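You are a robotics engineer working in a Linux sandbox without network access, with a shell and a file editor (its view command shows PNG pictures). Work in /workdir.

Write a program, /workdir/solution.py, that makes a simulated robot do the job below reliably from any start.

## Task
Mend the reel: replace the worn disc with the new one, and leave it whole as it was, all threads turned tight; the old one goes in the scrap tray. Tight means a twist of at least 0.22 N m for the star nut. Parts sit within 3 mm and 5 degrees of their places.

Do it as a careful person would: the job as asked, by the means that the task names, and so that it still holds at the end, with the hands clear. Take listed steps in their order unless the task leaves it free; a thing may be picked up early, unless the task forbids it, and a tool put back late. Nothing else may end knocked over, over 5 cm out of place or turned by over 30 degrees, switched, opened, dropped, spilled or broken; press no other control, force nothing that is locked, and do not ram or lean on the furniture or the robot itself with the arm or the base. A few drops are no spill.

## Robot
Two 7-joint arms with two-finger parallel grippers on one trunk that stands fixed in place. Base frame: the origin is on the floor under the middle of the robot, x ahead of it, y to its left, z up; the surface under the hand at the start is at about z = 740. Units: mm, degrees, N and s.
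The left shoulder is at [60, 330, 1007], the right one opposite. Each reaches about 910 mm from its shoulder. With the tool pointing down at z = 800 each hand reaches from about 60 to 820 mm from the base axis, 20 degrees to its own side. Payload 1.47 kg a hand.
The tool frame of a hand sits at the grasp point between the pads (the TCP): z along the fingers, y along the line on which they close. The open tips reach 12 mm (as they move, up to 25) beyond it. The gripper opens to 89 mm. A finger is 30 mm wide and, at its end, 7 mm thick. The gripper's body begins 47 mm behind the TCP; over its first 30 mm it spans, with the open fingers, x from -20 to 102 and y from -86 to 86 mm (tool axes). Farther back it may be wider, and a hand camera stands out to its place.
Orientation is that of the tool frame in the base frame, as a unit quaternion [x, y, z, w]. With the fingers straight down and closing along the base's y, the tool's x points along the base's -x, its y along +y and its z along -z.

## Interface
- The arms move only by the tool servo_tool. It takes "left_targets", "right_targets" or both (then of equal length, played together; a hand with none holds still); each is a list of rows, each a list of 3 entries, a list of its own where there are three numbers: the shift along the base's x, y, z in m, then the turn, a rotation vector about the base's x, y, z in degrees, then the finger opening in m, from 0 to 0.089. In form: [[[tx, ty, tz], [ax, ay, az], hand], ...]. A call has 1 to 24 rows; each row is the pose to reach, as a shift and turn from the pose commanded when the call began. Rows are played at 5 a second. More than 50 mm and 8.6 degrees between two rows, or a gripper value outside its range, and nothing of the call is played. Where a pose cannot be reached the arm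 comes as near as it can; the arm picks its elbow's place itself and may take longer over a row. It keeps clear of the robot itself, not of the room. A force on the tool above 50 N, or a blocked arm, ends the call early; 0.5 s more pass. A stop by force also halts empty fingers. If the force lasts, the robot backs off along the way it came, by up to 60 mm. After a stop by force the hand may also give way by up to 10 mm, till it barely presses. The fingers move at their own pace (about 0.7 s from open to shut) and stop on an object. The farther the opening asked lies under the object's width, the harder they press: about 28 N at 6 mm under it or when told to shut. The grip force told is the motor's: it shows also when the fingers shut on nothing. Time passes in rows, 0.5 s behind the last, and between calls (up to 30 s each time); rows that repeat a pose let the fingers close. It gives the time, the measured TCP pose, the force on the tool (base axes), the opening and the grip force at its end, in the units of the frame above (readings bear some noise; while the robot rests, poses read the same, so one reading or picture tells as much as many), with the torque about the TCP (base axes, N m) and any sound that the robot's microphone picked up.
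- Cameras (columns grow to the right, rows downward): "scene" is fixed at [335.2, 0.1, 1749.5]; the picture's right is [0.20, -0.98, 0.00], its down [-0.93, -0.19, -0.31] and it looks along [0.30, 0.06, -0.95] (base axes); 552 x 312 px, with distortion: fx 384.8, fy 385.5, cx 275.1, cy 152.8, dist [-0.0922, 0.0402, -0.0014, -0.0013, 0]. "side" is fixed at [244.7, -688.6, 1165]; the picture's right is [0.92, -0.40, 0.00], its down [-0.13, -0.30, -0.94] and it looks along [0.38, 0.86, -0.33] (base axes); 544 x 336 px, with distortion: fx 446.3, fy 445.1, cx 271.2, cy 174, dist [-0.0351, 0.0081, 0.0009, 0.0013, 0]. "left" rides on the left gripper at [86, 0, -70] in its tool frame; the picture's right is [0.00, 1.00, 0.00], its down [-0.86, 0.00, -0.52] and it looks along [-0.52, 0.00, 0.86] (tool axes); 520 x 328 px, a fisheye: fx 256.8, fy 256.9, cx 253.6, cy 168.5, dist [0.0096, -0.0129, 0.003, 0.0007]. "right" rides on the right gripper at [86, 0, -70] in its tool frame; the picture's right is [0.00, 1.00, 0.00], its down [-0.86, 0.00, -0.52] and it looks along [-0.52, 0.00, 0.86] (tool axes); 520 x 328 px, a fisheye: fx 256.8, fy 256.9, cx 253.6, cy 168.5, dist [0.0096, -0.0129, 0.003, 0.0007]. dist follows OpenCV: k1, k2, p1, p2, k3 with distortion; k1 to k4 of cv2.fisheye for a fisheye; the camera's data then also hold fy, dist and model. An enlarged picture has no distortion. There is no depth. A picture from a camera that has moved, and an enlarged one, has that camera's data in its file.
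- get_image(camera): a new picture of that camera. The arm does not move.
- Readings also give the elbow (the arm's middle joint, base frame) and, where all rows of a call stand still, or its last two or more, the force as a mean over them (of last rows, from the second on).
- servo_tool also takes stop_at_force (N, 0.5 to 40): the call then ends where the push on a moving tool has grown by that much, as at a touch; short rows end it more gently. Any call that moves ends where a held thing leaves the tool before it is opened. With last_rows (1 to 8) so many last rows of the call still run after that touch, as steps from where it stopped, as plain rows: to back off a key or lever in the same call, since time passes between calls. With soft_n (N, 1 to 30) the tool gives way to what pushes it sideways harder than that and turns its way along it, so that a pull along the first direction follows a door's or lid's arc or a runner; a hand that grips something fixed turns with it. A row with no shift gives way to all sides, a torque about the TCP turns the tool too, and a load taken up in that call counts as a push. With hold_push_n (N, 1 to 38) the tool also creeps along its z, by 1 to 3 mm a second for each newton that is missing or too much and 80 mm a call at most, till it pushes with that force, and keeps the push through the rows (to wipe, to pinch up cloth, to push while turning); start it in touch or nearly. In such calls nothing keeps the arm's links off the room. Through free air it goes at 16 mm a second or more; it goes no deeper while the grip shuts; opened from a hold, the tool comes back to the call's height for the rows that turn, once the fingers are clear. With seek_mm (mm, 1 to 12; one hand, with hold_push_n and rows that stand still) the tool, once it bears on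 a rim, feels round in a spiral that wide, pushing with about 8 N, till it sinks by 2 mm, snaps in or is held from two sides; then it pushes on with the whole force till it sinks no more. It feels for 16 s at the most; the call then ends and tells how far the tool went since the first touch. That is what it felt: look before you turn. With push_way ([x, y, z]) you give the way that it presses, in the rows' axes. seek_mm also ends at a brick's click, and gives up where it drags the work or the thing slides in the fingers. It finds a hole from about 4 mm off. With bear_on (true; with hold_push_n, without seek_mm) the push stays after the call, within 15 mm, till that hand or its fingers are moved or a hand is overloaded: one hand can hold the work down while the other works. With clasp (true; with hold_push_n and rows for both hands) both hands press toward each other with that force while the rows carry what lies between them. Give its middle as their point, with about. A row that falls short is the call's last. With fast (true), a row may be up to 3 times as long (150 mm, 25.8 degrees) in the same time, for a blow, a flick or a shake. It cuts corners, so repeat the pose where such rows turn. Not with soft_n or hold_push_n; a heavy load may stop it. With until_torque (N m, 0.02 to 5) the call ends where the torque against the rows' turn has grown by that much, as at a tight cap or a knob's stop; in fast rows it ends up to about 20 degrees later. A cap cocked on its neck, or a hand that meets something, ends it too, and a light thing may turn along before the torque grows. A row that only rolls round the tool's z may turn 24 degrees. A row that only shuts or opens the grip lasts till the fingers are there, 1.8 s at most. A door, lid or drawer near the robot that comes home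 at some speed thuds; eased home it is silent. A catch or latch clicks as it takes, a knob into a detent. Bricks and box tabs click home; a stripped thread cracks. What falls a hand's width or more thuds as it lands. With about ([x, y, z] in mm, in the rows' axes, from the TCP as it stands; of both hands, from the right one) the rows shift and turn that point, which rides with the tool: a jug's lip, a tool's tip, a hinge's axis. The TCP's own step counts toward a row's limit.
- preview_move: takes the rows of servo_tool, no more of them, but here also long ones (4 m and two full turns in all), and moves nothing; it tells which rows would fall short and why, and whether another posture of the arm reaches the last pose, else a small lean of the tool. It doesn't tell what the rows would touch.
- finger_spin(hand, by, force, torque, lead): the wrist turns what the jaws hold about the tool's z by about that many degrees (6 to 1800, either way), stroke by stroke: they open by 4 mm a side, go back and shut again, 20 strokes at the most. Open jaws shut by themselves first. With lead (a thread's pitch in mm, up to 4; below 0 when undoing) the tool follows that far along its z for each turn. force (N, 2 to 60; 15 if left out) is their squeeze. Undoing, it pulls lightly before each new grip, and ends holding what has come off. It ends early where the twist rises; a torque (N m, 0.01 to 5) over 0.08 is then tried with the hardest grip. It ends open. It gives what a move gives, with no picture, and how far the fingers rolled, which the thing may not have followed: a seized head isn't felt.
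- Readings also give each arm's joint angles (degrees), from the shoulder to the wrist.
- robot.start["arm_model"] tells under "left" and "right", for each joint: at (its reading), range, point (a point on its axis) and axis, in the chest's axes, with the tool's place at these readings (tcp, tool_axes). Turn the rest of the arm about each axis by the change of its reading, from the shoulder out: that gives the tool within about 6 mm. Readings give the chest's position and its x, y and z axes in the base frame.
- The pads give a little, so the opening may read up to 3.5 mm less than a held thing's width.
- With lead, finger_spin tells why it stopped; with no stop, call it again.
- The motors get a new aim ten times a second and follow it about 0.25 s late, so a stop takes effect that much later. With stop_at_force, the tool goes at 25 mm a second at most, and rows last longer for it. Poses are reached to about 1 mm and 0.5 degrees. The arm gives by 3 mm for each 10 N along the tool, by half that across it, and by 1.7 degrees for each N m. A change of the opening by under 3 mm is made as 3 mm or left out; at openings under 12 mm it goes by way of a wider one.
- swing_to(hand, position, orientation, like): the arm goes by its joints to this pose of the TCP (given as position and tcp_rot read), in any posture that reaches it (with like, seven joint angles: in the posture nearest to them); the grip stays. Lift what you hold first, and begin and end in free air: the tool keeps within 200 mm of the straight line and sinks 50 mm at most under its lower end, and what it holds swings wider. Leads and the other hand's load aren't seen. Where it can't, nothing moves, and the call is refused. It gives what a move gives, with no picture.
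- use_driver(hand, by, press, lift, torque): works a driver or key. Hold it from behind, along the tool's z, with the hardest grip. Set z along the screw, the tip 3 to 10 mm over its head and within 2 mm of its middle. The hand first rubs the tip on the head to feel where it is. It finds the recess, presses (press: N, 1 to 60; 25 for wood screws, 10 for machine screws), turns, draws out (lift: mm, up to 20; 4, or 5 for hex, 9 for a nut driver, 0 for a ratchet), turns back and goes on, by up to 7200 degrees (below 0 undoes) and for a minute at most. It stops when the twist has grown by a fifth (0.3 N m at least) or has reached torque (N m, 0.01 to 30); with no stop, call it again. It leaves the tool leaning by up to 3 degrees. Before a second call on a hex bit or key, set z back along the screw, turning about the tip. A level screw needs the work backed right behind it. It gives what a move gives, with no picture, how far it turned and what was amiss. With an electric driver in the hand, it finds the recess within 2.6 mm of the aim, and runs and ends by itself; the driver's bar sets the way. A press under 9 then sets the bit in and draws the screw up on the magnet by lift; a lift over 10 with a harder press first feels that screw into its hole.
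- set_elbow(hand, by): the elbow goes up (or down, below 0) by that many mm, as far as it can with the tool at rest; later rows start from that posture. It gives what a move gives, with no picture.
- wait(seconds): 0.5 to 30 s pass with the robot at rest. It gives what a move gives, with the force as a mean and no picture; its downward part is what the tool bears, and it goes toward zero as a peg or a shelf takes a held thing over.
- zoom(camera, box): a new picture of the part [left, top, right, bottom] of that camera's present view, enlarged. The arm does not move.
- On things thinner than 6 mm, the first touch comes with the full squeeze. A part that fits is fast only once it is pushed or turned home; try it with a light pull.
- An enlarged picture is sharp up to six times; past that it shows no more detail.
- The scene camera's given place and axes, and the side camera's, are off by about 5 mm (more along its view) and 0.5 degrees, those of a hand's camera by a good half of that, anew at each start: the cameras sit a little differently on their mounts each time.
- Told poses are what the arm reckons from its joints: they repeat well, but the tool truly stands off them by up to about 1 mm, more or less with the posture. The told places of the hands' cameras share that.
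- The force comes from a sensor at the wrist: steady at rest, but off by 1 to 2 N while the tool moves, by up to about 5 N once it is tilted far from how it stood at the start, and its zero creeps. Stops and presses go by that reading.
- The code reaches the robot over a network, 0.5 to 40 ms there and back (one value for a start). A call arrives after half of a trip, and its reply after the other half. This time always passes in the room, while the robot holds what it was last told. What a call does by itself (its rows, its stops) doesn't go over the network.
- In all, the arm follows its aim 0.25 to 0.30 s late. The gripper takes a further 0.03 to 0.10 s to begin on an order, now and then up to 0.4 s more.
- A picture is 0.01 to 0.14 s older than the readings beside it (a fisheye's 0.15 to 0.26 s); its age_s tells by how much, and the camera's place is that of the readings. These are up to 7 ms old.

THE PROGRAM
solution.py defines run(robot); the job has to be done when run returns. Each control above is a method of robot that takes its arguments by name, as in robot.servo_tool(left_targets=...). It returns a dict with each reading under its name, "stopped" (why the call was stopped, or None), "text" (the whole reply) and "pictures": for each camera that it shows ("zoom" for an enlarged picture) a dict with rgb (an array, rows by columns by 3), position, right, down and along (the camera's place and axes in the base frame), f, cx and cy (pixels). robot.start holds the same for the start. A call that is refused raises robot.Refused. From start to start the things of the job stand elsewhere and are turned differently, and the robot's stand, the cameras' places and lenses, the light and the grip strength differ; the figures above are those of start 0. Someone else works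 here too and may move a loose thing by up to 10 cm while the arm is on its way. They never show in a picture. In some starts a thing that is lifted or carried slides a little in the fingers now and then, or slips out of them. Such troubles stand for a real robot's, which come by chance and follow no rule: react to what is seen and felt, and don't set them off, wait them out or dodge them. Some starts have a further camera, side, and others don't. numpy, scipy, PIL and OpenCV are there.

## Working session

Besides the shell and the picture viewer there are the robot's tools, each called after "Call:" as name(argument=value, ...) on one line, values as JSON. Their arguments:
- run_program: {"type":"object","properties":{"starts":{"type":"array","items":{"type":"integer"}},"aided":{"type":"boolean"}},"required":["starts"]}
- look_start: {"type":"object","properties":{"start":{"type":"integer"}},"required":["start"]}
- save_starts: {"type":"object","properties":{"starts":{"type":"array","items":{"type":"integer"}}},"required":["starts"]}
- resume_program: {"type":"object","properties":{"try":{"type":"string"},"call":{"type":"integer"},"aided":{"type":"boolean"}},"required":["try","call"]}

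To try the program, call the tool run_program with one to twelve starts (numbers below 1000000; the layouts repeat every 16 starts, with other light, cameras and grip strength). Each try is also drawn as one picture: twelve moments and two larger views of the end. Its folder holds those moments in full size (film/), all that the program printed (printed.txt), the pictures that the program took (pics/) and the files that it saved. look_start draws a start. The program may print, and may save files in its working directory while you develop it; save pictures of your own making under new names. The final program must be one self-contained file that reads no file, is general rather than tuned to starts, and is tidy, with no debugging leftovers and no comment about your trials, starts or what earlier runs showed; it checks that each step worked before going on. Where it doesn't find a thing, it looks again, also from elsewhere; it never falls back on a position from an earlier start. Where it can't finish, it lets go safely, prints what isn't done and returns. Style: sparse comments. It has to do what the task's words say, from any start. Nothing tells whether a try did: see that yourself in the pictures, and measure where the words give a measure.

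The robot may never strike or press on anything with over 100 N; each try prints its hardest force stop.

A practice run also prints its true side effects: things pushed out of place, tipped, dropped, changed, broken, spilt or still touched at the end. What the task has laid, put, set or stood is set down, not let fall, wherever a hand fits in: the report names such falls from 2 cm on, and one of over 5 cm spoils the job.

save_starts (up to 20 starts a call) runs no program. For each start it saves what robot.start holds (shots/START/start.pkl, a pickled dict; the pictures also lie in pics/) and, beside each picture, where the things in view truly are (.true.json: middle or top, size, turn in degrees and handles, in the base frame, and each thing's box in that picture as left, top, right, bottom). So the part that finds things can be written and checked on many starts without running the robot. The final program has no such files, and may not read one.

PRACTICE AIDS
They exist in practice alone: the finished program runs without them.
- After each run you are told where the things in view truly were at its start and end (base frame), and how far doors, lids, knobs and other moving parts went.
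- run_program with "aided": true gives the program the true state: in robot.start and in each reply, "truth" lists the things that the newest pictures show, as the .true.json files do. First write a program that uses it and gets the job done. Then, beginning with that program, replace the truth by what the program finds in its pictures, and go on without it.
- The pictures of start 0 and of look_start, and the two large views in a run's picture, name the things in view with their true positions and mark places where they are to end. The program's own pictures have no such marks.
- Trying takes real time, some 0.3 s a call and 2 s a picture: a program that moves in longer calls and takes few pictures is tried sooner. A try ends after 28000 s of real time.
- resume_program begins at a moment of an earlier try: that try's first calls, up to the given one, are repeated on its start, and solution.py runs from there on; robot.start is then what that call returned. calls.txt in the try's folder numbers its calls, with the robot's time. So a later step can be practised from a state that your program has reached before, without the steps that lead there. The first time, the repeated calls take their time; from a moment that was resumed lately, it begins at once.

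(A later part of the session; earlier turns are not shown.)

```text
 208.2 c132 p31   loose? worn disc [496. 194.] 0.78 -> [495.2 199.4 739.6] yaw 0.0 score 0.29 T[582, 147] z738 y-95 t131
 235.0 c161 p50   loose? worn disc [494. 192.] 0.73 -> [496.9 193.3 739.6] yaw 0.0 score 0.20 T[582, 147] z738 y-95 t131
 242.1 c173 p59 GIVE UP worn disc T[582, 147] z738 y-95 t131
Traceback (most recent call last):
  File "solution.py", line 1106, in run
    while steps and job.persist(steps[0][1]):
                    ~~~~~~~~~~~^^^^^^^^^^^^^
  File "solution.py", line 587, in persist
    if step():
       ~~~~^^
  File "solution.py", line 1022, in scrap
    found = self.locate(WORN_DISC)
  File "solution.py", line 827, in locate
    self.robot.get_image(camera="scene"); log(f"GIVE UP {part.name} {truth(part)}"); raise RuntimeError("lost")  #DBG
                                                                                     ^^^^^^^^^^^^^^^^^^^^^^^^^^
RuntimeError: lost

start 6: the program ran to its end; ended at 468 s after 297 calls; force stops 0; side effects: none; picture: runs/013_start6/film.png
truly, at the start (base frame, mm): new disc middle [512.0, -64.0, 744.0], turned -20.0 degrees; reel spool middle [640.0, 100.0, 802.0], turned -90.0 degrees; reel crank middle [640.0, 86.0, 835.0], turned -90.0 degrees; spring collar middle [640.0, 100.0, 836.0], turned -90.0 degrees; star nut middle [640.0, 100.0, 847.0], turned -90.0 degrees; worn disc middle [640.0, 100.0, 780.0], turned -90.0 degrees; scrap tray top [657.0, -142.0, 744.0], turned -67.0 degrees; scrap tray middle [657.0, -142.0, 752.0], turned -67.0 degrees
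truly, at the end (base frame, mm): new disc middle [640.0, 100.0, 780.0], turned -15.0 degrees; reel spool middle [640.0, 100.0, 802.0], turned -90.0 degrees; reel crank middle [639.0, 87.0, 835.0], turned -92.0 degrees; spring collar middle [640.0, 101.0, 836.0], turned -93.0 degrees; star nut middle [640.0, 100.0, 847.0], turned 166.0 degrees; worn disc middle [651.0, -145.0, 748.0], turned -65.0 degrees; scrap tray top [657.0, -142.0, 744.0], turned -67.0 degrees
 [640.4 101.4 861.2] x -6.3 z 3.1 tilt -0.6 yaw -1.2 score 0.54 T[640, 89] z859 y-92 t1
 303.7 c188 p38     stop [640.5  98.8 865.3] F [-0.5  0.1  0.4]  it sank and bears again, or is held from two sides; the com
 303.7 c188 p38   seek [641.4 101.  881.3] -> [640.5  98.8 865.3]
 310.2 c190 p38     stop [640.2  98.4 847.2] F [-0.6  0.1  1.5]  it sank and bears again, or is held from two sides; the com
 310.2 c190 p38   seek [640.9  98.8 865.4] -> [640.2  98.4 847.2]
 311.3 c191 p38   home crank [640.4  98.4 847.2] over goal 0.7
 314.4 c195 p39   mounted? crank +2.0 yaw -91.4 score 0.47 T[639, 86] z815 y-92 t4
 314.4 c195 p39 DONE put on the crank
 316.1 c198 p41   loose? collar [542. 214.] 0.93 -> [541.6 215.1 740.5] yaw 0.0 score 0.81 T[542, 215] z740 y-90 t0
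 317.6 c200 p42   last look [542.6 213.7 740.5] yaw 0.0 score 0.80 T[542, 215] z740 y-90 t0
 323.2 c203 p42   grip collar [542.5 213.8 768.3] w 22.0 f 25.1 F [-0.3  0.  -0.1]
 323.2 c204 p43   held collar [542.6 213.8 741.3] x 0.8 z -1.7 tilt 3.0 yaw 0.0 score 0.79 T[542, 215] z740 y-90 t0
 328.2 c208 p44   held collar [639.8 101.4 861.1] x -0.2 z -1.0 tilt -2.0 yaw 0.0 score 0.76 T[640, 102] z860 y-90 t0
 335.6 c210 p44     stop [639.9  99.2 859.4] F [-0.2  0.3  1.6]  it sank and bears again, or is held from two sides; the com
 335.6 c210 p44   seek [640.5  99.9 865.3] -> [639.9  99.2 859.4]
 336.3 c211 p44   home collar [640.1  99.1 859.4] over goal 0.9
 339.7 c215 p45   mounted? collar +0.5 yaw 0.0 score 0.67 T[640, 100] z831 y-92 t4
 339.7 c215 p45 DONE put on the collar
 341.6 c218 p47   loose? star nut [500. 152.] 0.90 -> [499.9 153.3 740.5] yaw 28.7 score 0.88 T[500, 154] z740 y-151 t0
 341.6 c218 p47   plan cost 0.0 left yaw 89 tilt 0
 344.0 c221 p48   last look [501.  153.1 740.5] yaw 28.7 score 0.89 T[500, 154] z740 y-151 t0
 349.6 c225 p49   held star nut [500.7 152.4 740.4] x -0.9 z -1.3 tilt 0.6 yaw 0.0 score 0.82 T[500, 154] z740 y-152 t1
 354.6 c229 p50   held star nut [640.3 101.5 861. ] x -0.4 z -1.4 tilt 0.6 yaw 0.0 score 0.78 T[640, 102] z860 y-150 t1
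 356.7 c230 p50   home star nut [640.5  99.8 874.6] over goal -0.2
 440.4 c274 p50     stop [640.8 101.  869. ] F [-0.1  0.6  0.2]  the torque grew by the amount asked; the commanded pose is 
 440.4 c274 p50   screw rise 0.3 F [-0.1  0.6  0.2] w 32.8
 455.2 c290 p50   tight [ 0  0 11 11 15 17 20 10 18 32 25 45 37 44] w 32.8 33.2
 465.4 c296 p50   proud -0.10
 465.4 c296 p50 DONE screw on the star nut and tighten it
The reel is mended.

start 8: the program ran to its end; ended at 608 s after 409 calls; force stops 0; side effects: none; picture: runs/013_start8/film.png
truly, at the start (base frame, mm): new disc middle [408.0, 42.0, 744.0], turned 70.0 degrees; reel spool middle [590.0, 50.0, 802.0], turned -90.0 degrees; reel crank middle [590.0, 36.0, 835.0], turned -90.0 degrees; spring collar middle [590.0, 50.0, 836.0], turned -90.0 degrees; star nut middle [590.0, 50.0, 847.0], turned -90.0 degrees; worn disc middle [590.0, 50.0, 780.0], turned -90.0 degrees; scrap tray top [634.0, -238.0, 744.0], turned -121.0 degrees; scrap tray middle [634.0, -238.0, 752.0], turned -121.0 degrees
truly, at the end (base frame, mm): new disc middle [590.0, 50.0, 780.0], turned 75.0 degrees; reel spool middle [590.0, 50.0, 802.0], turned -69.0 degrees; reel crank middle [590.0, 37.0, 835.0], turned -92.0 degrees; spring collar middle [590.0, 51.0, 836.0], turned -102.0 degrees; star nut middle [590.0, 50.0, 847.0], turned -127.0 degrees; worn disc middle [632.0, -238.0, 748.0], turned -43.0 degrees; scrap tray top [634.0, -238.0, 744.0], turned -121.0 degrees; scrap tray middle [634.0, -238.0, 752.0], turned -121.0 degrees
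 z815 y-91 t4
 441.6 c293 p82 DONE put on the crank
 443.4 c296 p84   loose? collar [510. 174.] 0.95 -> [509.2 174.5 739.4] yaw 0.0 score 0.78 T[509, 177] z740 y-90 t0
 446.0 c299 p85   last look [509.1 175.7 739.4] yaw 0.0 score 0.78 T[509, 177] z740 y-90 t0
 451.6 c302 p85   grip collar [509.1 175.6 766.4] w 22.1 f 24.9 F [-0.2  0.   0.1]
 451.6 c303 p86   held collar [509.1 175.6 739.4] x 0.4 z -1.2 tilt -2.0 yaw 0.0 score 0.75 T[509, 176] z740 y-90 t0
 456.8 c307 p87   held collar [590.7  49.3 860.5] x 0.8 z -2.5 tilt 3.0 yaw 0.0 score 0.76 T[591, 50] z862 y-102 t0
 462.8 c309 p87     stop [589.7  48.8 856.7] F [0.  0.  0.9]  it sank and bears again, or is held from two sides; the com
 462.8 c309 p87   seek [590.6  49.1 862.8] -> [589.7  48.8 856.7]
 463.6 c310 p87   home collar [589.8  48.8 856.7] over goal -0.7
 466.6 c314 p88   mounted? collar +1.3 yaw 0.0 score 0.75 T[590, 50] z831 y-102 t4
 466.6 c314 p88 DONE put on the collar
 468.4 c317 p90   loose? star nut [460. 116.] 0.89 -> [459.  118.5 739.4] yaw 29.5 score 0.85 T[458, 120] z740 y-91 t0
 468.4 c317 p90   plan cost 0.0 left yaw 90 tilt 0
 470.9 c320 p91   last look [458.8 117.9 739.4] yaw 29.5 score 0.86 T[458, 120] z740 y-91 t0
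 476.4 c324 p92   held star nut [458.8 117.7 739.8] x -1.5 z -0.7 tilt 0.4 yaw 0.0 score 0.78 T[459, 120] z740 y-90 t1
 478.8 c325 p92     stop [458.7 117.8 882.7] F [-0.1 -0.1 -0.2]  the held thing left the tool; the commanded pose is now the
 478.8 c325 p92     LOST star nut [458.7 117.8 882.7] w 22.3
Trying again: the star nut slipped out of the fingers
 481.4 c330 p94   loose? star nut [476. 116.] 0.90 -> [477.3 117.  739.4] yaw 29.5 score 0.85 T[477, 118] z740 y-91 t0
 481.4 c330 p94   plan cost 0.0 left yaw 90 tilt 0
 484.2 c333 p95   last look [477.  117.3 739.4] yaw 29.5 score 0.86 T[477, 118] z740 y-91 t0
 490.0 c337 p96   held star nut [476.3 117.  739.6] x -0.9 z -0.7 tilt 0.4 yaw 0.0 score 0.82 T[476, 119] z740 y-91 t0
 495.1 c341 p97   held star nut [590.5  49.7 859.7] x -0.5 z -0.9 tilt 0.6 yaw 0.0 score 0.80 T[591, 51] z860 y-91 t0
 496.9 c342 p97   home star nut [589.9  48.7 873.3] over goal -0.4
 589.0 c392 p97     stop [588.7  50.7 867.8] F [0.2 0.6 1.3]  the torque grew by the amount asked; the commanded pose is 
 589.0 c392 p97   screw rise 0.3 F [0.2 0.6 1.3] w 33.1
 597.0 c402 p97   tight [ 0  0  9 14 13 16 16 13 23 36 33 44] w 33.1 33.1
 604.7 c408 p97   proud -0.10
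 604.7 c408 p97 DONE screw on the star nut and tighten it
The reel is mended.

start 9: the program ran to its end; ended at 466 s after 302 calls; force stops 0; side effects: none; picture: runs/013_start9/film.png
truly, at the start (base frame, mm): new disc middle [477.0, -2.0, 744.0], turned 33.0 degrees; reel spool middle [590.0, 50.0, 802.0], turned -90.0 degrees; reel crank middle [590.0, 36.0, 835.0], turned -90.0 degrees; spring collar middle [590.0, 50.0, 836.0], turned -90.0 degrees; star nut middle [590.0, 50.0, 847.0], turned -90.0 degrees; worn disc middle [590.0, 50.0, 780.0], turned -90.0 degrees; scrap tray top [574.0, -191.0, 744.0], turned 66.0 degrees; scrap tray middle [574.0, -191.0, 752.0], turned 66.0 degrees
truly, at the end (base frame, mm): new disc middle [590.0, 50.0, 780.0], turned -26.0 degrees; reel spool middle [590.0, 50.0, 802.0], turned -79.0 degrees; reel crank middle [590.0, 37.0, 835.0], turned -90.0 degrees; spring collar middle [590.0, 50.0, 836.0], turned -89.0 degrees; star nut middle [590.0, 50.0, 847.0], turned -124.0 degrees; worn disc middle [574.0, -190.0, 748.0], turned -91.0 degrees; scrap tray top [574.0, -191.0, 744.0], turned 66.0 degrees; scrap tray middle [574.0, -191.0, 752.0], turned 66.0 degrees
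6. ] w 22.1 f 24.7 F [-0.6 -0.1 -0.7]
 294.0 c187 p44   held crank [355.7 207.4 739. ] x -4.1 z 2.4 tilt -1.4 yaw -0.5 score 0.53 T[356, 193] z739 y-89 t1
 300.0 c191 p45   held crank [589.4  50.5 859.4] x -5.8 z 3.8 tilt -1.6 yaw 2.7 score 0.49 T[590, 36] z859 y-89 t1
 311.5 c193 p45     stop [589.4  50.3 844.7] F [0.9 0.2 0.3]  it sank and bears again, or is held from two sides; the com
 311.5 c193 p45   seek [589.5  50.4 862.6] -> [589.4  50.3 844.7]
 312.3 c194 p45   home crank [589.4  50.3 844.6] over goal -0.6
 314.4 c197 p46   mounted? crank +3.3 yaw -88.7 score 0.40 T[590, 36] z815 y-89 t4
 319.8 c200 p46   grip crank [589.3  50.2 848.5] w 22.1 f 25.2 F [ 0.5 -0.5 -0.3]
 321.8 c202 p46   home crank [589.7  50.2 848.1] over goal 2.9
 324.1 c205 p47   mounted? crank +2.1 yaw -90.9 score 0.43 T[590, 36] z815 y-90 t4
 324.1 c205 p47 DONE put on the crank
 326.1 c208 p49   loose? collar [506. 174.] 0.99 -> [506.  176.2 739.2] yaw 0.0 score 0.83 T[507, 176] z740 y-90 t0
 327.7 c210 p50   last look [505.8 176.4 739.2] yaw 0.0 score 0.78 T[507, 176] z740 y-90 t0
 333.2 c213 p50   grip collar [506.  176.4 766.6] w 22.1 f 25.5 F [-0.2 -0.2 -0.1]
 333.2 c214 p51   held collar [506.  176.4 739.6] x 2.2 z -2.6 tilt 3.0 yaw 0.0 score 0.78 T[506, 176] z740 y-90 t0
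 338.4 c218 p52   held collar [589.3  50.  860. ] x 2.3 z -2.6 tilt 3.6 yaw 0.0 score 0.76 T[589, 50] z861 y-89 t0
 341.1 c219 p52   home collar [589.6  50.6 857.1] over goal -0.1
 343.3 c222 p53   mounted? collar +1.8 yaw 0.0 score 0.74 T[590, 50] z831 y-88 t4
 343.3 c222 p53 DONE put on the collar
 345.1 c225 p55   loose? star nut [456. 120.] 0.91 -> [456.  119.6 739.2] yaw 30.1 score 0.88 T[456, 119] z740 y-90 t0
 345.1 c225 p55   plan cost 0.0 left yaw 90 tilt 0
 347.6 c228 p56   last look [456.1 119.4 739.2] yaw 30.1 score 0.88 T[456, 119] z740 y-90 t0
 353.1 c232 p57   held star nut [456.2 119.2 739.1] x -0.3 z -0.9 tilt 0.0 yaw 0.0 score 0.82 T[456, 119] z740 y-90 t0
 358.3 c236 p58   held star nut [588.9  50.7 859.4] x -0.1 z -1.3 tilt 0.4 yaw 0.0 score 0.81 T[589, 50] z860 y-89 t1
 359.9 c237 p58   home star nut [590.   50.2 872.9] over goal -0.6
 448.5 c287 p58     stop [590.3  49.8 867.2] F [1.3 1.  0.3]  the torque grew by the amount asked; the commanded pose is 
 448.5 c287 p58   screw rise 0.3 F [1.3 1.  0.3] w 32.9
 454.8 c295 p58   tight [ 0  0 16 17 21 22 21 36 41 41] w 32.9 33.1
 462.8 c301 p58   proud -0.10
 462.8 c301 p58 DONE screw on the star nut and tighten it
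The reel is mended.

start 10: the program ran to its end; ended at 507 s after 328 calls; force stops 0; side effects: none; picture: runs/013_start10/film.png
truly, at the start (base frame, mm): new disc middle [501.0, -183.0, 744.0], turned -138.0 degrees; reel spool middle [590.0, 100.0, 802.0], turned -90.0 degrees; reel crank middle [590.0, 86.0, 835.0], turned -90.0 degrees; spring collar middle [590.0, 100.0, 836.0], turned -90.0 degrees; star nut middle [590.0, 100.0, 847.0], turned -90.0 degrees; worn disc middle [590.0, 100.0, 780.0], turned -90.0 degrees; scrap tray top [691.0, -177.0, 744.0], turned -56.0 degrees
truly, at the end (base frame, mm): new disc middle [590.0, 100.0, 780.0], turned -134.0 degrees; reel spool middle [590.0, 100.0, 802.0], turned -150.0 degrees; reel crank middle [590.0, 87.0, 835.0], turned -90.0 degrees; spring collar middle [590.0, 100.0, 836.0], turned -91.0 degrees; star nut middle [590.0, 100.0, 847.0], turned -128.0 degrees; worn disc middle [688.0, -181.0, 748.0], turned -91.0 degrees; scrap tray top [691.0, -177.0, 744.0], turned -56.0 degrees
.4 c224 p45   mounted? crank +1.8 yaw -90.9 score 0.43 T[590, 86] z815 y-90 t4
 341.4 c224 p45 DONE put on the crank
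 343.1 c227 p47   loose? collar [442.  86.] 0.94 -> [441.1  88.  739.7] yaw 0.0 score 0.80 T[440, 87] z740 y-90 t0
 344.5 c229 p48   last look [441.5  86.9 739.7] yaw 0.0 score 0.76 T[440, 87] z740 y-90 t0
 349.9 c232 p48   grip collar [441.6  86.7 767.3] w 21.9 f 25.2 F [0.  0.3 0.1]
 349.9 c233 p49   held collar [441.6  86.8 740.3] x 1.0 z -1.8 tilt 3.0 yaw 0.0 score 0.75 T[441, 87] z740 y-90 t0
 355.0 c237 p50   held collar [590.6 100.1 860.7] x 0.6 z -1.4 tilt 3.4 yaw 0.0 score 0.75 T[590, 100] z860 y-90 t0
 361.9 c239 p50     stop [590.   99.1 858.3] F [0.2 0.6 1.2]  it sank and bears again, or is held from two sides; the com
 361.9 c239 p50   seek [591.   99.7 864.3] -> [590.   99.1 858.3]
 363.1 c240 p50   home collar [590.2  99.  858.3] over goal 0.6
 365.9 c244 p51   mounted? collar +1.8 yaw 0.0 score 0.76 T[590, 100] z831 y-90 t4
 365.9 c244 p51 DONE put on the collar
 367.6 c247 p53   loose? star nut [456. 162.] 0.90 -> [455.2 162.2 739.7] yaw -31.0 score 0.86 T[454, 162] z740 y-91 t0
 367.6 c247 p53   plan cost 0.0 left yaw 89 tilt 0
 369.9 c250 p54   last look [457.  162.  739.7] yaw -31.0 score 0.85 T[454, 162] z740 y-91 t0
 375.4 c254 p55   held star nut [457.  162.  739.7] x -0.4 z -0.3 tilt -0.4 yaw 0.0 score 0.80 T[457, 161] z740 y-91 t0
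 380.5 c258 p56   held star nut [590.4 100.4 860.2] x -0.3 z -0.3 tilt 0.0 yaw 0.0 score 0.74 T[590, 100] z860 y-91 t0
 399.5 c260 p56   seek [590.8 100.4 878.3] -> [590.4 100.8 872.6]
 400.2 c261 p56   home star nut [590.4 100.8 872.6] over goal -1.4
 407.0 c265 p56     short [-2.3 -6.4 -1.3 -0.4  0. ] [ 73.2  46.4 -65.   95.7  45.2  68.1 123.4] []
 407.0 c265 p56     elbow [ 171.   125.7 1193. ] [ 73.2  46.4 -65.   95.7  45.2  68.1 123.4] [588.1  94.4 869.2]
 408.3 c266 p56        -> [ 197.   199.1 1235.9] [ 52.6  30.8 -34.3  97.5  19.9  58.1 137.6] [588.3  94.3 868.9]
 410.6 c269 p56   grip star nut [590.8  99.8 874. ] w 34.3 f 27.8 F [-0.5 -0.3  0.5]
 422.0 c275 p56   grip star nut [590.5 100.  873.2] w 34.8 f 28.0 F [-0.1  0.5  0. ]
 481.1 c307 p56     stop [591.  100.6 868.1] F [0.3 2.  0.2]  the torque grew by the amount asked; the commanded pose is 
 481.1 c307 p56   screw rise 0.3 F [0.3 2.  0.2] w 32.7
 493.9 c321 p56   tight [ 0  0 11 11 15 16 20 28 21 38 41 39] w 32.7 32.7
 504.2 c327 p56   proud 0.10
 504.2 c327 p56 DONE screw on the star nut and tighten it
The reel is mended.

start 13: the program ran to its end; ended at 502 s after 320 calls; force stops 0; side effects: none; picture: runs/013_start13/film.png
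truly, at the start (base frame, mm): new disc middle [486.0, 29.0, 744.0], turned 119.0 degrees; reel spool middle [590.0, 150.0, 802.0], turned -90.0 degrees; reel crank middle [590.0, 136.0, 835.0], turned -90.0 degrees; spring collar middle [590.0, 150.0, 836.0], turned -90.0 degrees; star nut middle [590.0, 150.0, 847.0], turned -90.0 degrees; worn disc middle [590.0, 150.0, 780.0], turned -90.0 degrees; scrap tray top [533.0, -116.0, 744.0], turned -170.0 degrees; scrap tray middle [533.0, -116.0, 752.0], turned -170.0 degrees
truly, at the end (base frame, mm): new disc middle [590.0, 150.0, 780.0], turned 120.0 degrees; reel spool middle [590.0, 150.0, 802.0], turned -89.0 degrees; reel crank middle [590.0, 137.0, 835.0], turned -91.0 degrees; spring collar middle [590.0, 151.0, 836.0], turned -86.0 degrees; star nut middle [590.0, 150.0, 847.0], turned 174.0 degrees; worn disc middle [530.0, -119.0, 748.0], turned -30.0 degrees; scrap tray top [533.0, -116.0, 744.0], turned -170.0 degrees; scrap tray middle [533.0, -116.0, 752.0], turned -170.0 degrees
 crank [336.1 122.7 766.3] w 22.0 f 25.9 F [0.1 0.1 0.2]
 337.3 c206 p44   held crank [336.  122.7 739.3] x -7.5 z 4.2 tilt -2.0 yaw 0.2 score 0.49 T[336, 112] z739 y-91 t1
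 343.0 c210 p45   held crank [590.8 148.9 859.7] x -5.0 z 1.7 tilt -1.0 yaw -1.7 score 0.48 T[590, 138] z859 y-91 t1
 351.1 c212 p45     stop [590.3 147.4 844.8] F [ 0.  -0.2  0.4]  it sank and bears again, or is held from two sides; the com
 351.1 c212 p45   seek [590.7 148.6 879.1] -> [590.3 147.4 844.8]
 351.9 c213 p45   home crank [590.6 147.3 844.8] over goal -0.6
 355.1 c217 p46   mounted? crank +2.0 yaw -90.5 score 0.43 T[590, 136] z815 y-91 t4
 355.1 c217 p46 DONE put on the crank
 356.9 c220 p48   loose? collar [484. 258.] 0.94 -> [484.4 259.8 739.4] yaw 0.0 score 0.82 T[484, 261] z740 y-88 t0
 359.5 c223 p49   last look [484.4 259.7 739.4] yaw 0.0 score 0.77 T[484, 261] z740 y-88 t0
 364.9 c226 p49   grip collar [484.4 259.1 766.1] w 22.0 f 25.5 F [0.1 0.2 0. ]
 364.9 c227 p50   held collar [484.4 259.1 739.1] x 1.6 z -2.9 tilt 3.0 yaw 0.0 score 0.77 T[484, 261] z740 y-88 t0
 370.0 c231 p51   held collar [590.  149.9 859.9] x 1.5 z -3.0 tilt 3.4 yaw 0.0 score 0.77 T[590, 151] z861 y-86 t0
 377.4 c233 p51     stop [589.7 148.7 856.5] F [0.4 0.4 1.1]  it sank and bears again, or is held from two sides; the com
 377.4 c233 p51   seek [590.6 149.2 862.8] -> [589.7 148.7 856.5]
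 378.2 c234 p51   home collar [589.7 148.6 856.4] over goal -1.0
 381.0 c238 p52   mounted? collar +-0.0 yaw 0.0 score 0.65 T[590, 150] z831 y-86 t4
 381.0 c238 p52 DONE put on the collar
 382.8 c241 p54   loose? star nut [448. 194.] 0.91 -> [448.8 193.8 739.4] yaw 30.4 score 0.86 T[448, 195] z740 y-149 t0
 382.8 c241 p54   plan cost 0.0 left yaw 90 tilt 0
 385.1 c244 p55   last look [450.  193.8 739.4] yaw 30.4 score 0.87 T[448, 195] z740 y-149 t0
 391.0 c248 p56   held star nut [450.7 193.6 740. ] x -0.6 z -0.4 tilt 0.4 yaw 0.0 score 0.83 T[450, 195] z740 y-150 t0
 396.8 c252 p57   held star nut [590.2 149.6 860.1] x -0.2 z -0.4 tilt 0.4 yaw 0.0 score 0.78 T[590, 151] z860 y-149 t0
 398.6 c253 p57   home star nut [590.1 148.3 873.7] over goal -0.0
 483.2 c303 p57     stop [590.1 151.6 867.7] F [-0.6  0.6  0.2]  the torque grew by the amount asked; the commanded pose is 
 483.2 c303 p57   screw rise 0.3 F [-0.6  0.6  0.2] w 33.1
 490.7 c313 p57   tight [ 0  0 10  9 10 17 22 21 26 35 40 44] w 33.1 33.1
 499.3 c319 p57   proud 0.10
 499.3 c319 p57 DONE screw on the star nut and tighten it
The reel is mended.
```

```bash
cd /workdir && for d in runs/013_start*; do echo "== $d"; grep -B2 -A4 "LOST" $d/printed.txt | grep -v "elbow\|  -> \[" | grep -v "stop \[" | cut -c1-170; grep "Trying" $d/printed.txt | sort | uniq -c; done
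```

```text
== runs/013_start10
== runs/013_start11
 166.4 c107 p11   grip crank [690.  150.7 845.2] w 22.1 f 25.4 F [ 1.8  0.  -0.1]
 169.7 c109 p11     LOST crank [454.5 216.  897.9] w 12.0
Trying again: the crank slipped out of the fingers
 170.7 c113 p14   loose? crank [238. 136.] 0.73 -> [235.7 142.9 738.8] yaw 10.7 score 0.20 T[471, 274] z738 y-69 t90
      1 Trying again: the crank slipped out of the fingers
== runs/013_start12
 661.1 c485 p122   grip worn disc [589.6  49.4 806.5] w 37.8 f 25.1 F [-0.6  0.8  2.9]
 663.0 c486 p122     LOST worn disc [589.5  49.9 899. ] w 27.7
Trying again: the worn disc slipped out of the fingers
 666.0 c490 p123   mounted? worn disc +1.5 yaw 0.0 score 0.52 T[590, 50] z776 y-88 t0
      1 Trying again: the left arm does not reach
      5 Trying again: the reel is not in sight
      1 Trying again: the worn disc slipped out of the fingers
== runs/013_start13
      1 Trying again: lost sight of the scrap tray
== runs/013_start2
 115.5 c63 p5     SOUND heard: thud
 115.5 c63 p5     LOST star nut [544.  222.3 900.3] w 23.2
Trying again: the star nut slipped out of the fingers
 118.5 c66 p7   loose? star nut [550. 218.] 0.86 -> [552.2 218.4 739.4] yaw 7.4 score 0.86 T[551, 220] z740 y7 t0
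 118.5 c66 p7 DONE take off the star nut
 120.3 c68 p8   mounted? collar +0.7 yaw 0.0 score 0.62 T[640, 200] z831 y-90 t0
--
 144.1 c84 p11   grip crank [639.9 199.2 845.8] w 22.0 f 23.2 F [-0.4 -0.9 -0.2]
 145.6 c85 p11     LOST crank [640.3 199.6 900.2] w 12.1
Trying again: the crank slipped out of the fingers
 146.5 c87 p12   mounted? crank +12.8 yaw -4.2 score 0.11 T[557, 116] z739 y8 t1
 153.0 c94 p18   mounted? crank +12.3 yaw -163.9 score 0.12 T[557, 116] z739 y8 t1
 160.8 c103 p25   loose? crank [680.3 203.7] 0.78 -> [677.6 208.6 739.4] yaw -13.7 score 0.14 T[557, 116] z739 y8 t1
      1 Trying again: the crank slipped out of the fingers
      1 Trying again: the star nut slipped out of the fingers
== runs/013_start3
 150.8 c89 p11   grip crank [640.  100.1 848.2] w 22.1 f 25.0 F [ 1.7 -0.2  0.1]
 152.2 c90 p11     LOST crank [638.8 100.5 899.4] w 12.0
Trying again: the crank slipped out of the fingers
 153.3 c92 p12   mounted? crank +25.0 yaw -88.5 score 0.51 T[639, 85] z834 y-89 t9
 157.6 c95 p12   grip crank [640.  100.2 870.7] w 22.1 f 25.4 F [ 2.1 -0.1  0. ]
 167.6 c100 p12   set down crank at [374.  200.  739.6] gap -0.9
      1 Trying again: the crank slipped out of the fingers
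      1 Trying again: the fingers did not close on the spool
== runs/013_start4
 191.7 c113 p17   grip worn disc [639.7 151.  806.9] w 38.0 f 25.2 F [1.9 0.6 2.3]
 193.8 c114 p17     LOST worn disc [639.2 150.8 899.5] w 27.6
Trying again: the worn disc slipped out of the fingers
 195.1 c116 p18   mounted? worn disc +77.1 yaw 0.0 score 0.12 T[582, 147] z738 y-95 t131
 201.1 c123 p24   mounted? worn disc +15.0 yaw 0.0 score 0.15 T[582, 147] z738 y-95 t131
 208.2 c132 p31   loose? worn disc [496. 194.] 0.78 -> [495.2 199.4 739.6] yaw 0.0 score 0.29 T[582, 147] z738 y-95 t131
      1 Trying again: the worn disc slipped out of the fingers
== runs/013_start5
== runs/013_start6
 191.1 c112 p17   grip worn disc [640.4 100.9 807.5] w 38.0 f 24.7 F [-0.7  0.2  3.2]
 192.4 c113 p17     LOST worn disc [640.5 100.9 867.7] w 27.6
Trying again: the worn disc slipped out of the fingers
 195.2 c117 p18   mounted? worn disc +0.3 yaw 0.0 score 0.61 T[640, 101] z776 y-86 t0
 201.9 c119 p18   grip worn disc [640.5 101.3 807.4] w 38.0 f 25.2 F [-2.3  2.2  3.4]
 204.0 c120 p18   plan cost 27.7 left yaw 110 tilt 12.0
      1 Trying again: the worn disc slipped out of the fingers
== runs/013_start7
     10 Trying again: the fingers met something on the way to the worn disc
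== runs/013_start8
 203.4 c121 p22   grip spool [590.5  49.3 816.6] w 53.6 f 25.0 F [-2.7  0.3  0.3]
 208.4 c124 p22     LOST spool [463.5 -34.6 836.2] w 43.9
Trying again: the spool slipped out of the fingers
 211.3 c129 p24   loose? spool [464. -36.] 0.93 -> [464.6 -34.4 739.4] yaw 0.0 score 0.80 T[464, -33] z740 y-67 t0
 211.3 c129 p24 DONE take off the spool
 213.2 c131 p25   mounted? worn disc +2.3 yaw 0.0 score 0.57 T[590, 50] z776 y-90 t0
--
 260.7 c156 p30     SOUND heard: thud
 260.7 c156 p30     LOST worn disc [ 549.8 -173.1  899.2] w 28.1
Trying again: the worn disc slipped out of the fingers
 266.0 c160 p32   loose? worn disc [460. 118.] 0.74 -> [462.4 123.  739.4] yaw 0.0 score 0.25 T[492, -128] z740 y-84 t0
 268.6 c165 p36   mounted? worn disc +22.3 yaw 0.0 score 0.12 T[492, -128] z740 y-84 t0
 268.6 c167 p38   loose? worn disc [458. 118.] 0.75 -> [455.4 121.9 739.4] yaw 0.0 score 0.28 T[492, -128] z740 y-84 t0
--
 298.9 c194 p54     SOUND heard: thud
 298.9 c194 p54     LOST worn disc [ 494.  -128.7  899.9] w 28.1
Trying again: the worn disc slipped out of the fingers
 304.6 c198 p56   loose? worn disc [ 496. -132.] 0.88 -> [ 494.4 -129.2  739.4] yaw 0.0 score 0.81 T[494, -128] z740 y-63 t0
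 312.6 c202 p57   last look [ 494.2 -127.9  739.4] yaw 0.0 score 0.79 T[494, -128] z740 y-63 t0
 318.3 c205 p57   grip worn disc [ 494.1 -127.8  765.4] w 38.0 f 25.1 F [-0.1 -0.4  0. ]
--
 412.8 c270 p76     SOUND heard: thud
 412.8 c270 p76     LOST crank [354.5 201.  896.2] w 12.4
Trying again: the crank slipped out of the fingers
 415.4 c275 p78   loose? crank [357.1 213.9] 0.64 -> [355.9 211.1 739.4] yaw 268.8 score 0.67 T[355, 200] z739 y-91 t1
 415.4 c275 p78   plan cost 0.0 left yaw 89 tilt 0
 418.0 c278 p79   last look [355.9 210.9 739.4] yaw 268.6 score 0.66 T[355, 200] z739 y-91 t1
--
 476.4 c324 p92   held star nut [458.8 117.7 739.8] x -1.5 z -0.7 tilt 0.4 yaw 0.0 score 0.78 T[459, 120] z740 y-90 t1
 478.8 c325 p92     LOST star nut [458.7 117.8 882.7] w 22.3
Trying again: the star nut slipped out of the fingers
 481.4 c330 p94   loose? star nut [476. 116.] 0.90 -> [477.3 117.  739.4] yaw 29.5 score 0.85 T[477, 118] z740 y-91 t0
 481.4 c330 p94   plan cost 0.0 left yaw 90 tilt 0
 484.2 c333 p95   last look [477.  117.3 739.4] yaw 29.5 score 0.86 T[477, 118] z740 y-91 t0
      1 Trying again: the crank slipped out of the fingers
      1 Trying again: the spool slipped out of the fingers
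      1 Trying again: the star nut slipped out of the fingers
      2 Trying again: the worn disc slipped out of the fingers
== runs/013_start9
```

```bash
cd /workdir && cat src/b_parts.py src/c_view.py src/z_debug.py
```

```text
# ---------------------------------------------------------------- the parts

def loop(radius, z, count, x=0.0, lobes=0.0, faces=0):
    """Edge samples (point, tangent, outward side) of a level ring or six-lobed star.

    With `faces`, a sample shows only where the wall beside it faces the camera."""
    angle = np.linspace(0, 2 * np.pi, count, endpoint=False) + 0.01
    r = radius + lobes * np.cos(6 * angle)
    out = np.stack([np.cos(angle), np.sin(angle), 0 * angle], 1)
    tangent = r[:, None] * np.cross(UP, out) - (6 * lobes * np.sin(6 * angle))[:, None] * out
    tangent /= np.linalg.norm(tangent, axis=1, keepdims=True)
    return np.stack([r[:, None] * out + [x, 0, z], tangent, faces * out], 1)


def bar(x0, x1, y, z, count):
    return np.array([[[x, y, z], [1, 0, 0], [0, 0, 0]] for x in np.linspace(x0, x1, count)])


def drum(radius, height, bore):
    return np.vstack([loop(radius - 0.3, height - 0.3, 48), loop(bore, height, 14),
                      loop(radius - 0.2, 0.7, 32, faces=1)])


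@dataclass(frozen=True, eq=False)
class Part:
    name: str
    width: float        # between the pads
    height: float       # of its top face
    seat: float         # of its underside over the bench, when it is in the reel
    hold: float         # of the fingertips over its underside
    extent: float       # radius that takes in all of it
    colour: str
    edges: np.ndarray
    period: float = 0   # of its outline in yaw; 0 if it is round


NEW_DISC = Part("new disc", 38, 9, 36, 2, 19, "cork", drum(19, 9, 3.7))
WORN_DISC = Part("worn disc", 38, 9, 36, 2, 19, "brown", drum(19, 9, 3.7))
SPOOL = Part("spool", 54, 34, 45, 10, 27, "blue", drum(27, 34, 3.7))
CRANK = Part("crank", 22, 12, 79, 2, 69, "black", np.vstack([
    loop(10.7, 11.7, 32), loop(3.7, 12, 10), loop(8, 13.7, 20, x=-32.5),
    loop(9, 27, 12, x=60), bar(20, 44, 6, 5.5, 8), bar(20, 44, -6, 5.5, 8)]), 360)
COLLAR = Part("collar", 22, 10, 91, 2, 11, "red", drum(11, 10, 3.7))
NUT = Part("star nut", 33, 13, 101, 2.5, 19, "gold", np.vstack([
    loop(16, 13, 72, lobes=2.5), loop(3.3, 13, 12)]), 60)

TRAY_SIZE = (120, 100)
TRAY_FLOOR = 4
SPINDLE_TOP = 112.6     # over the bench
NUT_TRAVEL = 6.3        # along the thread
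PITCH = 1.0


# ---------------------------------------------------------------- pictures

class View:
    """A picture and its camera; `shift` corrects the camera's told place."""

    def __init__(self, picture, shift=0.0):
        self.picture = picture
        self.origin = np.asarray(picture["position"], float) + shift
        self.axes = np.array([picture["right"], picture["down"], picture["along"]], float)
        self.fields = {}

    def project(self, points):
        pic = self.picture
        x, y, z = np.moveaxis((np.asarray(points, float) - self.origin) @ self.axes.T, -1, 0)
        k = pic.get("dist")
        if pic.get("model") == "fisheye":
            r = np.hypot(x, y) + 1e-9
            t = np.arctan2(r, z)
            scale = t * np.polyval([k[3], k[2], k[1], k[0], 1], t * t) / r
            x, y = x * scale, y * scale
        else:
            x, y = x / np.maximum(z, 1e-3), y / np.maximum(z, 1e-3)
            if k is not None:
                r2 = np.minimum(x * x + y * y, 1.5)
                scale = np.polyval([k[4], k[1], k[0], 1], r2)
                x, y = (x * scale + 2 * k[2] * x * y + k[3] * (r2 + 2 * x * x),
                        y * scale + 2 * k[3] * x * y + k[2] * (r2 + 2 * y * y))
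        return np.stack([pic["f"] * x + pic["cx"], pic.get("fy", pic["f"]) * y + pic["cy"]], -1)

    def scale(self, point):
        """Pixels a millimetre there."""
        return self.picture["f"] / np.linalg.norm(point - self.origin)

    def sample(self, image, pixels):
        grid = pixels.reshape(-1, pixels.shape[-2], 2).astype(np.float32)
        rows = [cv2.remap(image, grid[i:i + 30000], None, cv2.INTER_LINEAR)
                for i in range(0, len(grid), 30000)]
        return np.concatenate(rows).reshape(*pixels.shape[:-1], -1)

    def colours(self, points):
        """Colour at each point; black outside the picture."""
        return self.sample(self.picture["rgb"], self.project(points)).astype(np.float32)

    def field(self, blur):
        """Thinned edges as doubled-angle vectors, spread by `blur` pixels."""
        if not self.fields:
            image = np.sqrt(self.picture["rgb"].astype(np.float32) + 6)
            image = cv2.GaussianBlur(image, (0, 0), 1.4)
            gx, gy = (cv2.Sobel(image, cv2.CV_32F, *d) for d in ((1, 0), (0, 1)))
            doubled = np.stack([(gx * gx - gy * gy).sum(2), 2 * (gx * gy).sum(2)], -1)
            power = np.linalg.norm(doubled, axis=2) + 1e-9
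            strength = np.sqrt(power)
            angle = np.arctan2(doubled[..., 1], doubled[..., 0]) / 2
            floor = max(0.5, 2 * float(np.median(strength)))
            thin = cv2.Canny(*((100 * strength * f(angle)).astype(np.int16) for f in (np.cos, np.sin)),
                             80 * floor, 100 * floor, L2gradient=True) > 0
            self.fields[0] = doubled * (thin * strength / (strength + floor) / power)[..., None]
        blur = round(max(blur, 1.0), 1)
        if blur not in self.fields:
            spread = cv2.GaussianBlur(self.fields[0], (0, 0), blur) * (2.5 * blur)
            size = np.linalg.norm(spread, axis=2, keepdims=True) + 1e-9
            self.fields[blur] = (spread * np.tanh(1.5 * size) / size).astype(np.float32)
        return self.fields[blur]

    def match(self, edges, places, turns, blur):
        """How well the edges, put at each of these poses, lie on the picture's edges (0 to 1)."""
        point, tangent, side = (edges[:, i] @ turns.transpose(0, 2, 1) for i in range(3))
        point = point + places[:, None]
        sight = self.origin - point
        shown = (side * sight).sum(-1) >= 0.35 * np.linalg.norm(side, axis=-1) * np.linalg.norm(sight, axis=-1)
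        pixels = self.project(point)
        du, dv = np.moveaxis(self.project(point + 0.1 * tangent) - pixels, -1, 0)
        found = self.sample(self.field(blur * self.scale(places[0])), pixels)
        agree = (found[..., 0] * (dv * dv - du * du) - found[..., 1] * 2 * du * dv) / (du * du + dv * dv + 1e-12)
        return (agree * shown).sum(1) / shown.sum(1)

    def fit(self, edges, pose, spans, steps):
        """Best values, and their score, for `pose` (rows of values -> places, turns) within ±spans."""
        steps = np.where(np.array(spans) > 0, steps, 0.0)
        axes = [np.arange(-(span // step), span // step + 1) * step if span else [0.0]
                for span, step in zip(spans, steps)]
        values = np.array(list(itertools.product(*axes)))
        scores = np.concatenate([self.match(edges[::2], *pose(values[i:i + 3000]), 1.0)
                                 for i in range(0, len(values), 3000)])
        around = np.unique(np.array(list(itertools.product((-1, 0, 1), repeat=len(steps)))) * steps, axis=0)
        results = []
        for _ in range(4):
            best = values[np.argmax(scores)]
            scores[(np.abs(values - best) <= 1.5 * steps).all(1)] = -1
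            for size, blur in ((0.5, 0.6), (0.25, 0.35), (0.1, 0.3)):
                for _ in range(6):
                    near = best + size * around
                    fine = self.match(edges, *pose(near), blur)
                    best, before = near[np.argmax(fine)], best
                    if np.allclose(best, before):
                        break
            results.append((float(fine.max()), best))
        score, best = max(results, key=lambda result: result[0])
        return best, score


def fit_level(view, part, place, span, yaw=0.0, swing=None, depth=0.0):
    """Place, yaw and score of an upright part near `place`; `depth` frees its height."""
    sight = (view.origin - place) / (view.origin - place)[2]

    def pose(values):
        return place + values[:, :3] @ [[1, 0, 0], [0, 1, 0], sight], turned(yaw + values[:, 3])
    swing = part.period / 2 if swing is None else swing
    best, score = view.fit(part.edges, pose, (span, span, depth, swing),
                           (1.5, 1.5, 5.0, 130 / (part.extent + 3)))
    return pose(best[None])[0][0], yaw + best[3], score


def fit_on_axis(view, part, seat, rise, yaw=0.0, swing=None):
    """Height over its seat, yaw and score of a part on the spindle."""
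    def pose(values):
        return seat + np.outer(values[:, 0] + rise / 2, UP) + np.outer(values[:, 1], across), turned(yaw + values[:, 2])
    across = view.axes[0] * [1, 1, 0]
    swing = part.period / 2 if swing is None else swing
    best, score = view.fit(part.edges, pose, (rise / 2 + 3, 1.5, swing), (2.0, 1.5, 130 / (part.extent + 3)))
    return best[0] + rise / 2, yaw + best[2], score


def fit_held(view, part, place, yaw, closing):
    """Place, tilt about the closing line, yaw and score of a part between the pads."""
    face = place + part.height * UP
    sight = (view.origin - face) / np.linalg.norm(view.origin - face)
    across = np.cross(closing, sight)

    def pose(values):
        turns = Rotation.from_rotvec(np.outer(values[:, 2], closing), degrees=True).as_matrix()
        places = face + values[:, [0, 1, 4]] @ [across, sight, closing] - part.height * turns[:, :, 2]
        return places, turns @ turned(yaw + values[:, 3])
    swing = 4 if part is CRANK else 0
    best, score = view.fit(part.edges, pose, (9, 8, 20, swing, 0.5), (1.2, 4.0, 4.0, 2.0, 1.0))
    return pose(best[None])[0][0], best[2], yaw + best[3], score


class Chart:
    """A picture laid flat on a level plane, its colours reckoned against the green of the bench."""

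    CELL = 2.0
    XY = np.stack(np.meshgrid(np.arange(200, 1000, CELL), np.arange(-620, 620, CELL), indexing="ij"), -1)

    def __init__(self, view, z):
        self.view, self.z = view, z
        rgb = view.colours(np.dstack([self.XY, np.full(self.XY.shape[:2], z)]))
        red, green, blue = np.moveaxis(rgb, -1, 0)
        greenish = (green > 1.08 * red) & (green > 1.03 * blue) & (green > 40)
        bench = np.median(rgb[greenish], axis=0) if greenish.sum() > 500 else np.array([90, 120, 90])
        ratio = np.log((rgb + 8) / (bench + 8))
        warm, cool = ratio[..., 0] - ratio[..., 1], ratio[..., 2] - ratio[..., 1]
        light = np.log((rgb.sum(-1) + 1) / bench.sum())
        bare = (abs(warm) < 0.13) & (abs(cool) < 0.2) & (light > -1.1)
        self.bare = cv2.medianBlur(bare.astype(np.uint8), 5) > 0
        self.masks = {
            "cork": (warm > 0.33) & (warm < 0.8) & (cool < -0.12) & (light > -0.4),
            "brown": (warm > 0.25) & (warm < 1.0) & (cool < 0.05) & (light < -0.45) & (light > -2),
            "gold": (warm > 0.25) & (warm < 0.9) & ((cool < -0.3) | (light > 0.3) & (cool < 0.05)),
            "red": (warm > 0.75) & (cool > -0.8),
            "blue": (cool > 0.45) & (warm < 0),
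            "yellow": (warm > 0.03) & (warm < 0.33) & (cool < -0.45) & (light > -0.6),
            "black": (light < -0.75) & (abs(warm - 0.2) < 0.3) & (abs(cool - 0.15) < 0.35) & (rgb.sum(-1) > 0),
            "paper": (warm > 0.13) & (warm < 0.45) & (cool > -0.05) & (cool < 0.4) & (light > 0.15),
            "thing": ~bare & (rgb.sum(-1) > 0),
        }

    @classmethod
    def share(cls, mask, outer, inner=-1):
        """For each cell, the share of the ring around it that the mask covers."""
        steps = np.arange(-(outer // cls.CELL), outer // cls.CELL + 1) * cls.CELL
        radius = np.hypot(*np.meshgrid(steps, steps))
        ring = ((radius <= outer) & (radius > inner)).astype(np.float32)
        return cv2.filter2D(mask.astype(np.float32), -1, ring / ring.sum())

    @classmethod
    def distance(cls, point):
        return np.linalg.norm(cls.XY - np.asarray(point)[:2], axis=-1)

    @classmethod
    def signed_distance(cls, mask):
        """From the mask's edge, below zero inside it."""
        outside, inside = (cv2.distanceTransform(m.astype(np.uint8), cv2.DIST_L2, 5) for m in (~mask, mask))
        return np.minimum(outside, 1000) * cls.CELL - inside * cls.CELL

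    @classmethod
    def grown(cls, mask, *steps):
        for step in steps:
            mask = cls.signed_distance(mask) < step
        return mask

    @classmethod
    def at(cls, layer, points):
        cells = np.rint((np.asarray(points)[..., :2] - cls.XY[0, 0]) / cls.CELL).astype(int)
        cells = np.clip(cells, 0, np.array(layer.shape) - 1)
        return layer[cells[..., 0], cells[..., 1]]

    @classmethod
    def peaks(cls, score, least, count=4):
        found = []
        while len(found) < count and score.max() > least:
            point = cls.XY[np.unravel_index(np.argmax(score), score.shape)]
            found.append((point, float(score.max())))
            score = np.where(cls.distance(point) < 30, 0, score)
        return found

    def spots(self, part):
        """Likely places of a part, each with a score and a yaw."""
        mask = self.masks[part.colour]
        if part is SPOOL:
            mask = mask | self.masks["yellow"]
        radius = 9 if part is CRANK else part.width / 2
        around = self.share(mask, radius + 20, radius + 10)
        score = (self.share(mask, radius) - around - self.share(self.masks["paper"], 60)
                 - 0.25 * self.share(~self.bare, radius + 20, radius + 10))
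        spots = [(point, value, 0.0) for point, value in self.peaks(score, 0.3)]
        return [self.hub_from_knob(*spot[:2]) for spot in spots] if part is CRANK else spots

    def hub_from_knob(self, knob, score):
        yaws = np.arange(0, 360, 3.0)
        ways = turned(yaws)[:, :2, 0]
        line = knob - ways[:, None] * np.arange(15, 100, 3.0)[:, None]
        cover = self.at(self.share(self.masks["thing"], 6), line).mean(1)
        best = np.argmax(cover)
        return knob - 60 * ways[best], score * cover[best], yaws[best]

    def behind(self, points):
        """Where on the chart these points appear."""
        rays = points - self.view.origin
        return self.view.origin + rays * (self.z - self.view.origin[2]) / rays[:, 2:]

    def room_around(self, part, place, yaw):
        """A function giving how far points appear from all things on the bench but this part."""
        points = place + part.edges[:, 0] @ turned(yaw).T
        flat = self.behind(np.vstack([points, points * [1, 1, 0] + place[2] * UP]))
        cells = np.rint((flat[:, :2] - self.XY[0, 0]) / self.CELL).astype(np.int32)
        own = cv2.fillConvexPoly(np.zeros(self.bare.shape, np.uint8), cv2.convexHull(cells[:, ::-1]), 1)
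        room = self.signed_distance(self.grown(~self.bare & (own == 0), -3, 5))
        return lambda points: self.at(room, self.behind(points))

    def in_tray(self, place):
        """Whether the tray's red lies all round a disc."""
        return self.at(self.share(self.masks["red"], 28, 22), place) > 0.6

    def reels(self):
        """Likely places of the whole reel: the spool's blue beside its yellow line."""
        blue, yellow = (self.share(self.masks[colour], 32) for colour in ("blue", "yellow"))
        return self.peaks(np.sqrt(np.maximum(blue * yellow, 0)) - 0.3 * self.share(self.masks["paper"], 50), 0.04)

    def trays(self):
        """Middle and heading of the long side of each red patch of the tray's size."""
        red = cv2.morphologyEx(self.masks["red"].astype(np.uint8), cv2.MORPH_OPEN, np.ones((5, 5), np.uint8))
        found = []
        for outline in cv2.findContours(red, cv2.RETR_EXTERNAL, cv2.CHAIN_APPROX_SIMPLE)[0]:
            points = self.XY[outline[:, 0, 1], outline[:, 0, 0]].astype(np.float32)
            middle, (a, b), angle = cv2.minAreaRect(points)
            misfit = abs(max(a, b) - TRAY_SIZE[0]) + abs(min(a, b) - TRAY_SIZE[1])
            if misfit < 35 and cv2.contourArea(points) > 0.7 * a * b:
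                found.append((misfit, np.array(middle), angle if a > b else angle + 90))
        return [tray[1:] for tray in sorted(found, key=lambda tray: tray[0])]



np.set_printoptions(precision=1, suppress=True, linewidth=200)
class Spy:
    last = {}; seen = []; shots = 0; calls = 0
    def __init__(self, robot): self._r = robot; Spy.last = robot.start
    def __getattr__(self, name):
        f = getattr(self._r, name)
        if name in ("start", "Refused"): return f
        def call(**kw):
            r = f(**kw); Spy.calls += 1
            if "clock" in r: Spy.last = r
            if name in ("zoom", "get_image"): Spy.seen = r.get("truth") or []; Spy.shots += 1
            for line in r["text"].splitlines():
                if "sound" in line.lower() or "thud" in line or "crack" in line or "click" in line: log("    SOUND " + line[:160])
            return r
        return call
def log(text): print(f"{Spy.last.get('clock', 0):6.1f} c{Spy.calls} p{Spy.shots} {text}")
def truth(part):
    name = part if isinstance(part, str) else {"spool": "reel spool", "crank": "reel crank", "collar": "spring collar"}.get(part.name, part.name)
    for t in Spy.seen:
        if t["name"] == name and "centre" in t: return f"T{t['centre'][:2]} z{t['foot_top_z'][0]} y{t['yaw']} t{t['tilt']}".replace(".0", "")
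    return ""
```

```bash
cd /workdir && ls runs/013_start11/pics | head -30; ls runs/013_start4/pics | sed -n 18,40p; python3 -c "import mujoco" ; python3 -c "import pybullet"; cat dev/mont.py dev/u.py; nproc; free -g
```

```text
000_left.json
000_left.png
000_right.json
000_right.png
000_scene.json
000_scene.png
000_side.json
000_side.png
006_zoom.json
006_zoom.png
011_zoom.json
011_zoom.png
016_zoom.json
016_zoom.png
029_zoom.json
029_zoom.png
033_zoom.json
033_zoom.png
097_left.json
097_left.png
098_zoom.json
098_zoom.png
103_zoom.json
103_zoom.png
120_left.json
120_left.png
121_zoom.json
121_zoom.png
126_zoom.json
126_zoom.png
019_zoom.png
084_left.json
084_left.png
085_zoom.json
085_zoom.png
087_zoom.json
087_zoom.png
100_left.json
100_left.png
101_zoom.json
101_zoom.png
103_zoom.json
103_zoom.png
118_left.json
118_left.png
119_zoom.json
119_zoom.png
121_zoom.json
121_zoom.png
134_left.json
134_left.png
135_zoom.json
135_zoom.png
import sys, numpy as np
from PIL import Image, ImageDraw
def mont(files,out,cols=2,scale=1.0,label=True):
    ims=[Image.open(f).convert('RGB') for f in files]
    ims=[i.resize((int(i.width*scale),int(i.height*scale)),Image.LANCZOS) for i in ims]
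    W=max(i.width for i in ims);H=max(i.height for i in ims)
    M=Image.new('RGB',(W*cols,H*((len(ims)+cols-1)//cols)))
    for k,i in enumerate(ims):
        M.paste(i,((k%cols)*W,(k//cols)*H))
        if label: ImageDraw.Draw(M).text(((k%cols)*W+2,(k//cols)*H+2),'/'.join(files[k].split('/')[-3::2]),fill=(255,255,0))
    M.save(out)
if __name__=='__main__':
    mont(sys.argv[4:],sys.argv[1],int(sys.argv[2]),float(sys.argv[3]))
import sys,pickle,numpy as np,cv2,json,glob
sys.path.insert(0,'/workdir/dev')
from base2 import project
from PIL import Image
def load(f): return pickle.load(open(f,'rb'))
def loadpng(f):
    d=json.load(open(f[:-4]+'.json')); d={k:(np.array(v) if isinstance(v,list) else v) for k,v in d.items()}
    d['rgb']=np.array(Image.open(f).convert('RGB')); return d
def plane(pic,o,ex,ey,nx,ny,res):
    u,v=np.meshgrid((np.arange(nx)-nx//2)*res,(np.arange(ny)-ny//2)*res)
    P=np.array(o,float)+u[...,None]*np.array(ex)+v[...,None]*np.array(ey)
    uv=project(pic,P.reshape(-1,3)).reshape(ny,nx,2).astype(np.float32)
    return cv2.remap(pic['rgb'],uv[...,0],uv[...,1],cv2.INTER_CUBIC)
def grid(im,res,step):
    im=im.copy(); ny,nx=im.shape[:2]
    for k in range(-40,41):
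        x=int(nx//2+k*step/res); y=int(ny//2+k*step/res)
        if 0<=x<nx: im[::3,x]=(255,0,255) if k else (0,255,255)
        if 0<=y<ny: im[y,::3]=(255,0,255) if k else (0,255,255)
    return im
2
               total        used        free      shared  buff/cache   available
Mem:               3           0           3           0           0           3
Swap:              0           0           0Traceback (most recent call last):
  File "<string>", line 1, in <module>
    import pybullet
ModuleNotFoundError: No module named 'pybullet'
```

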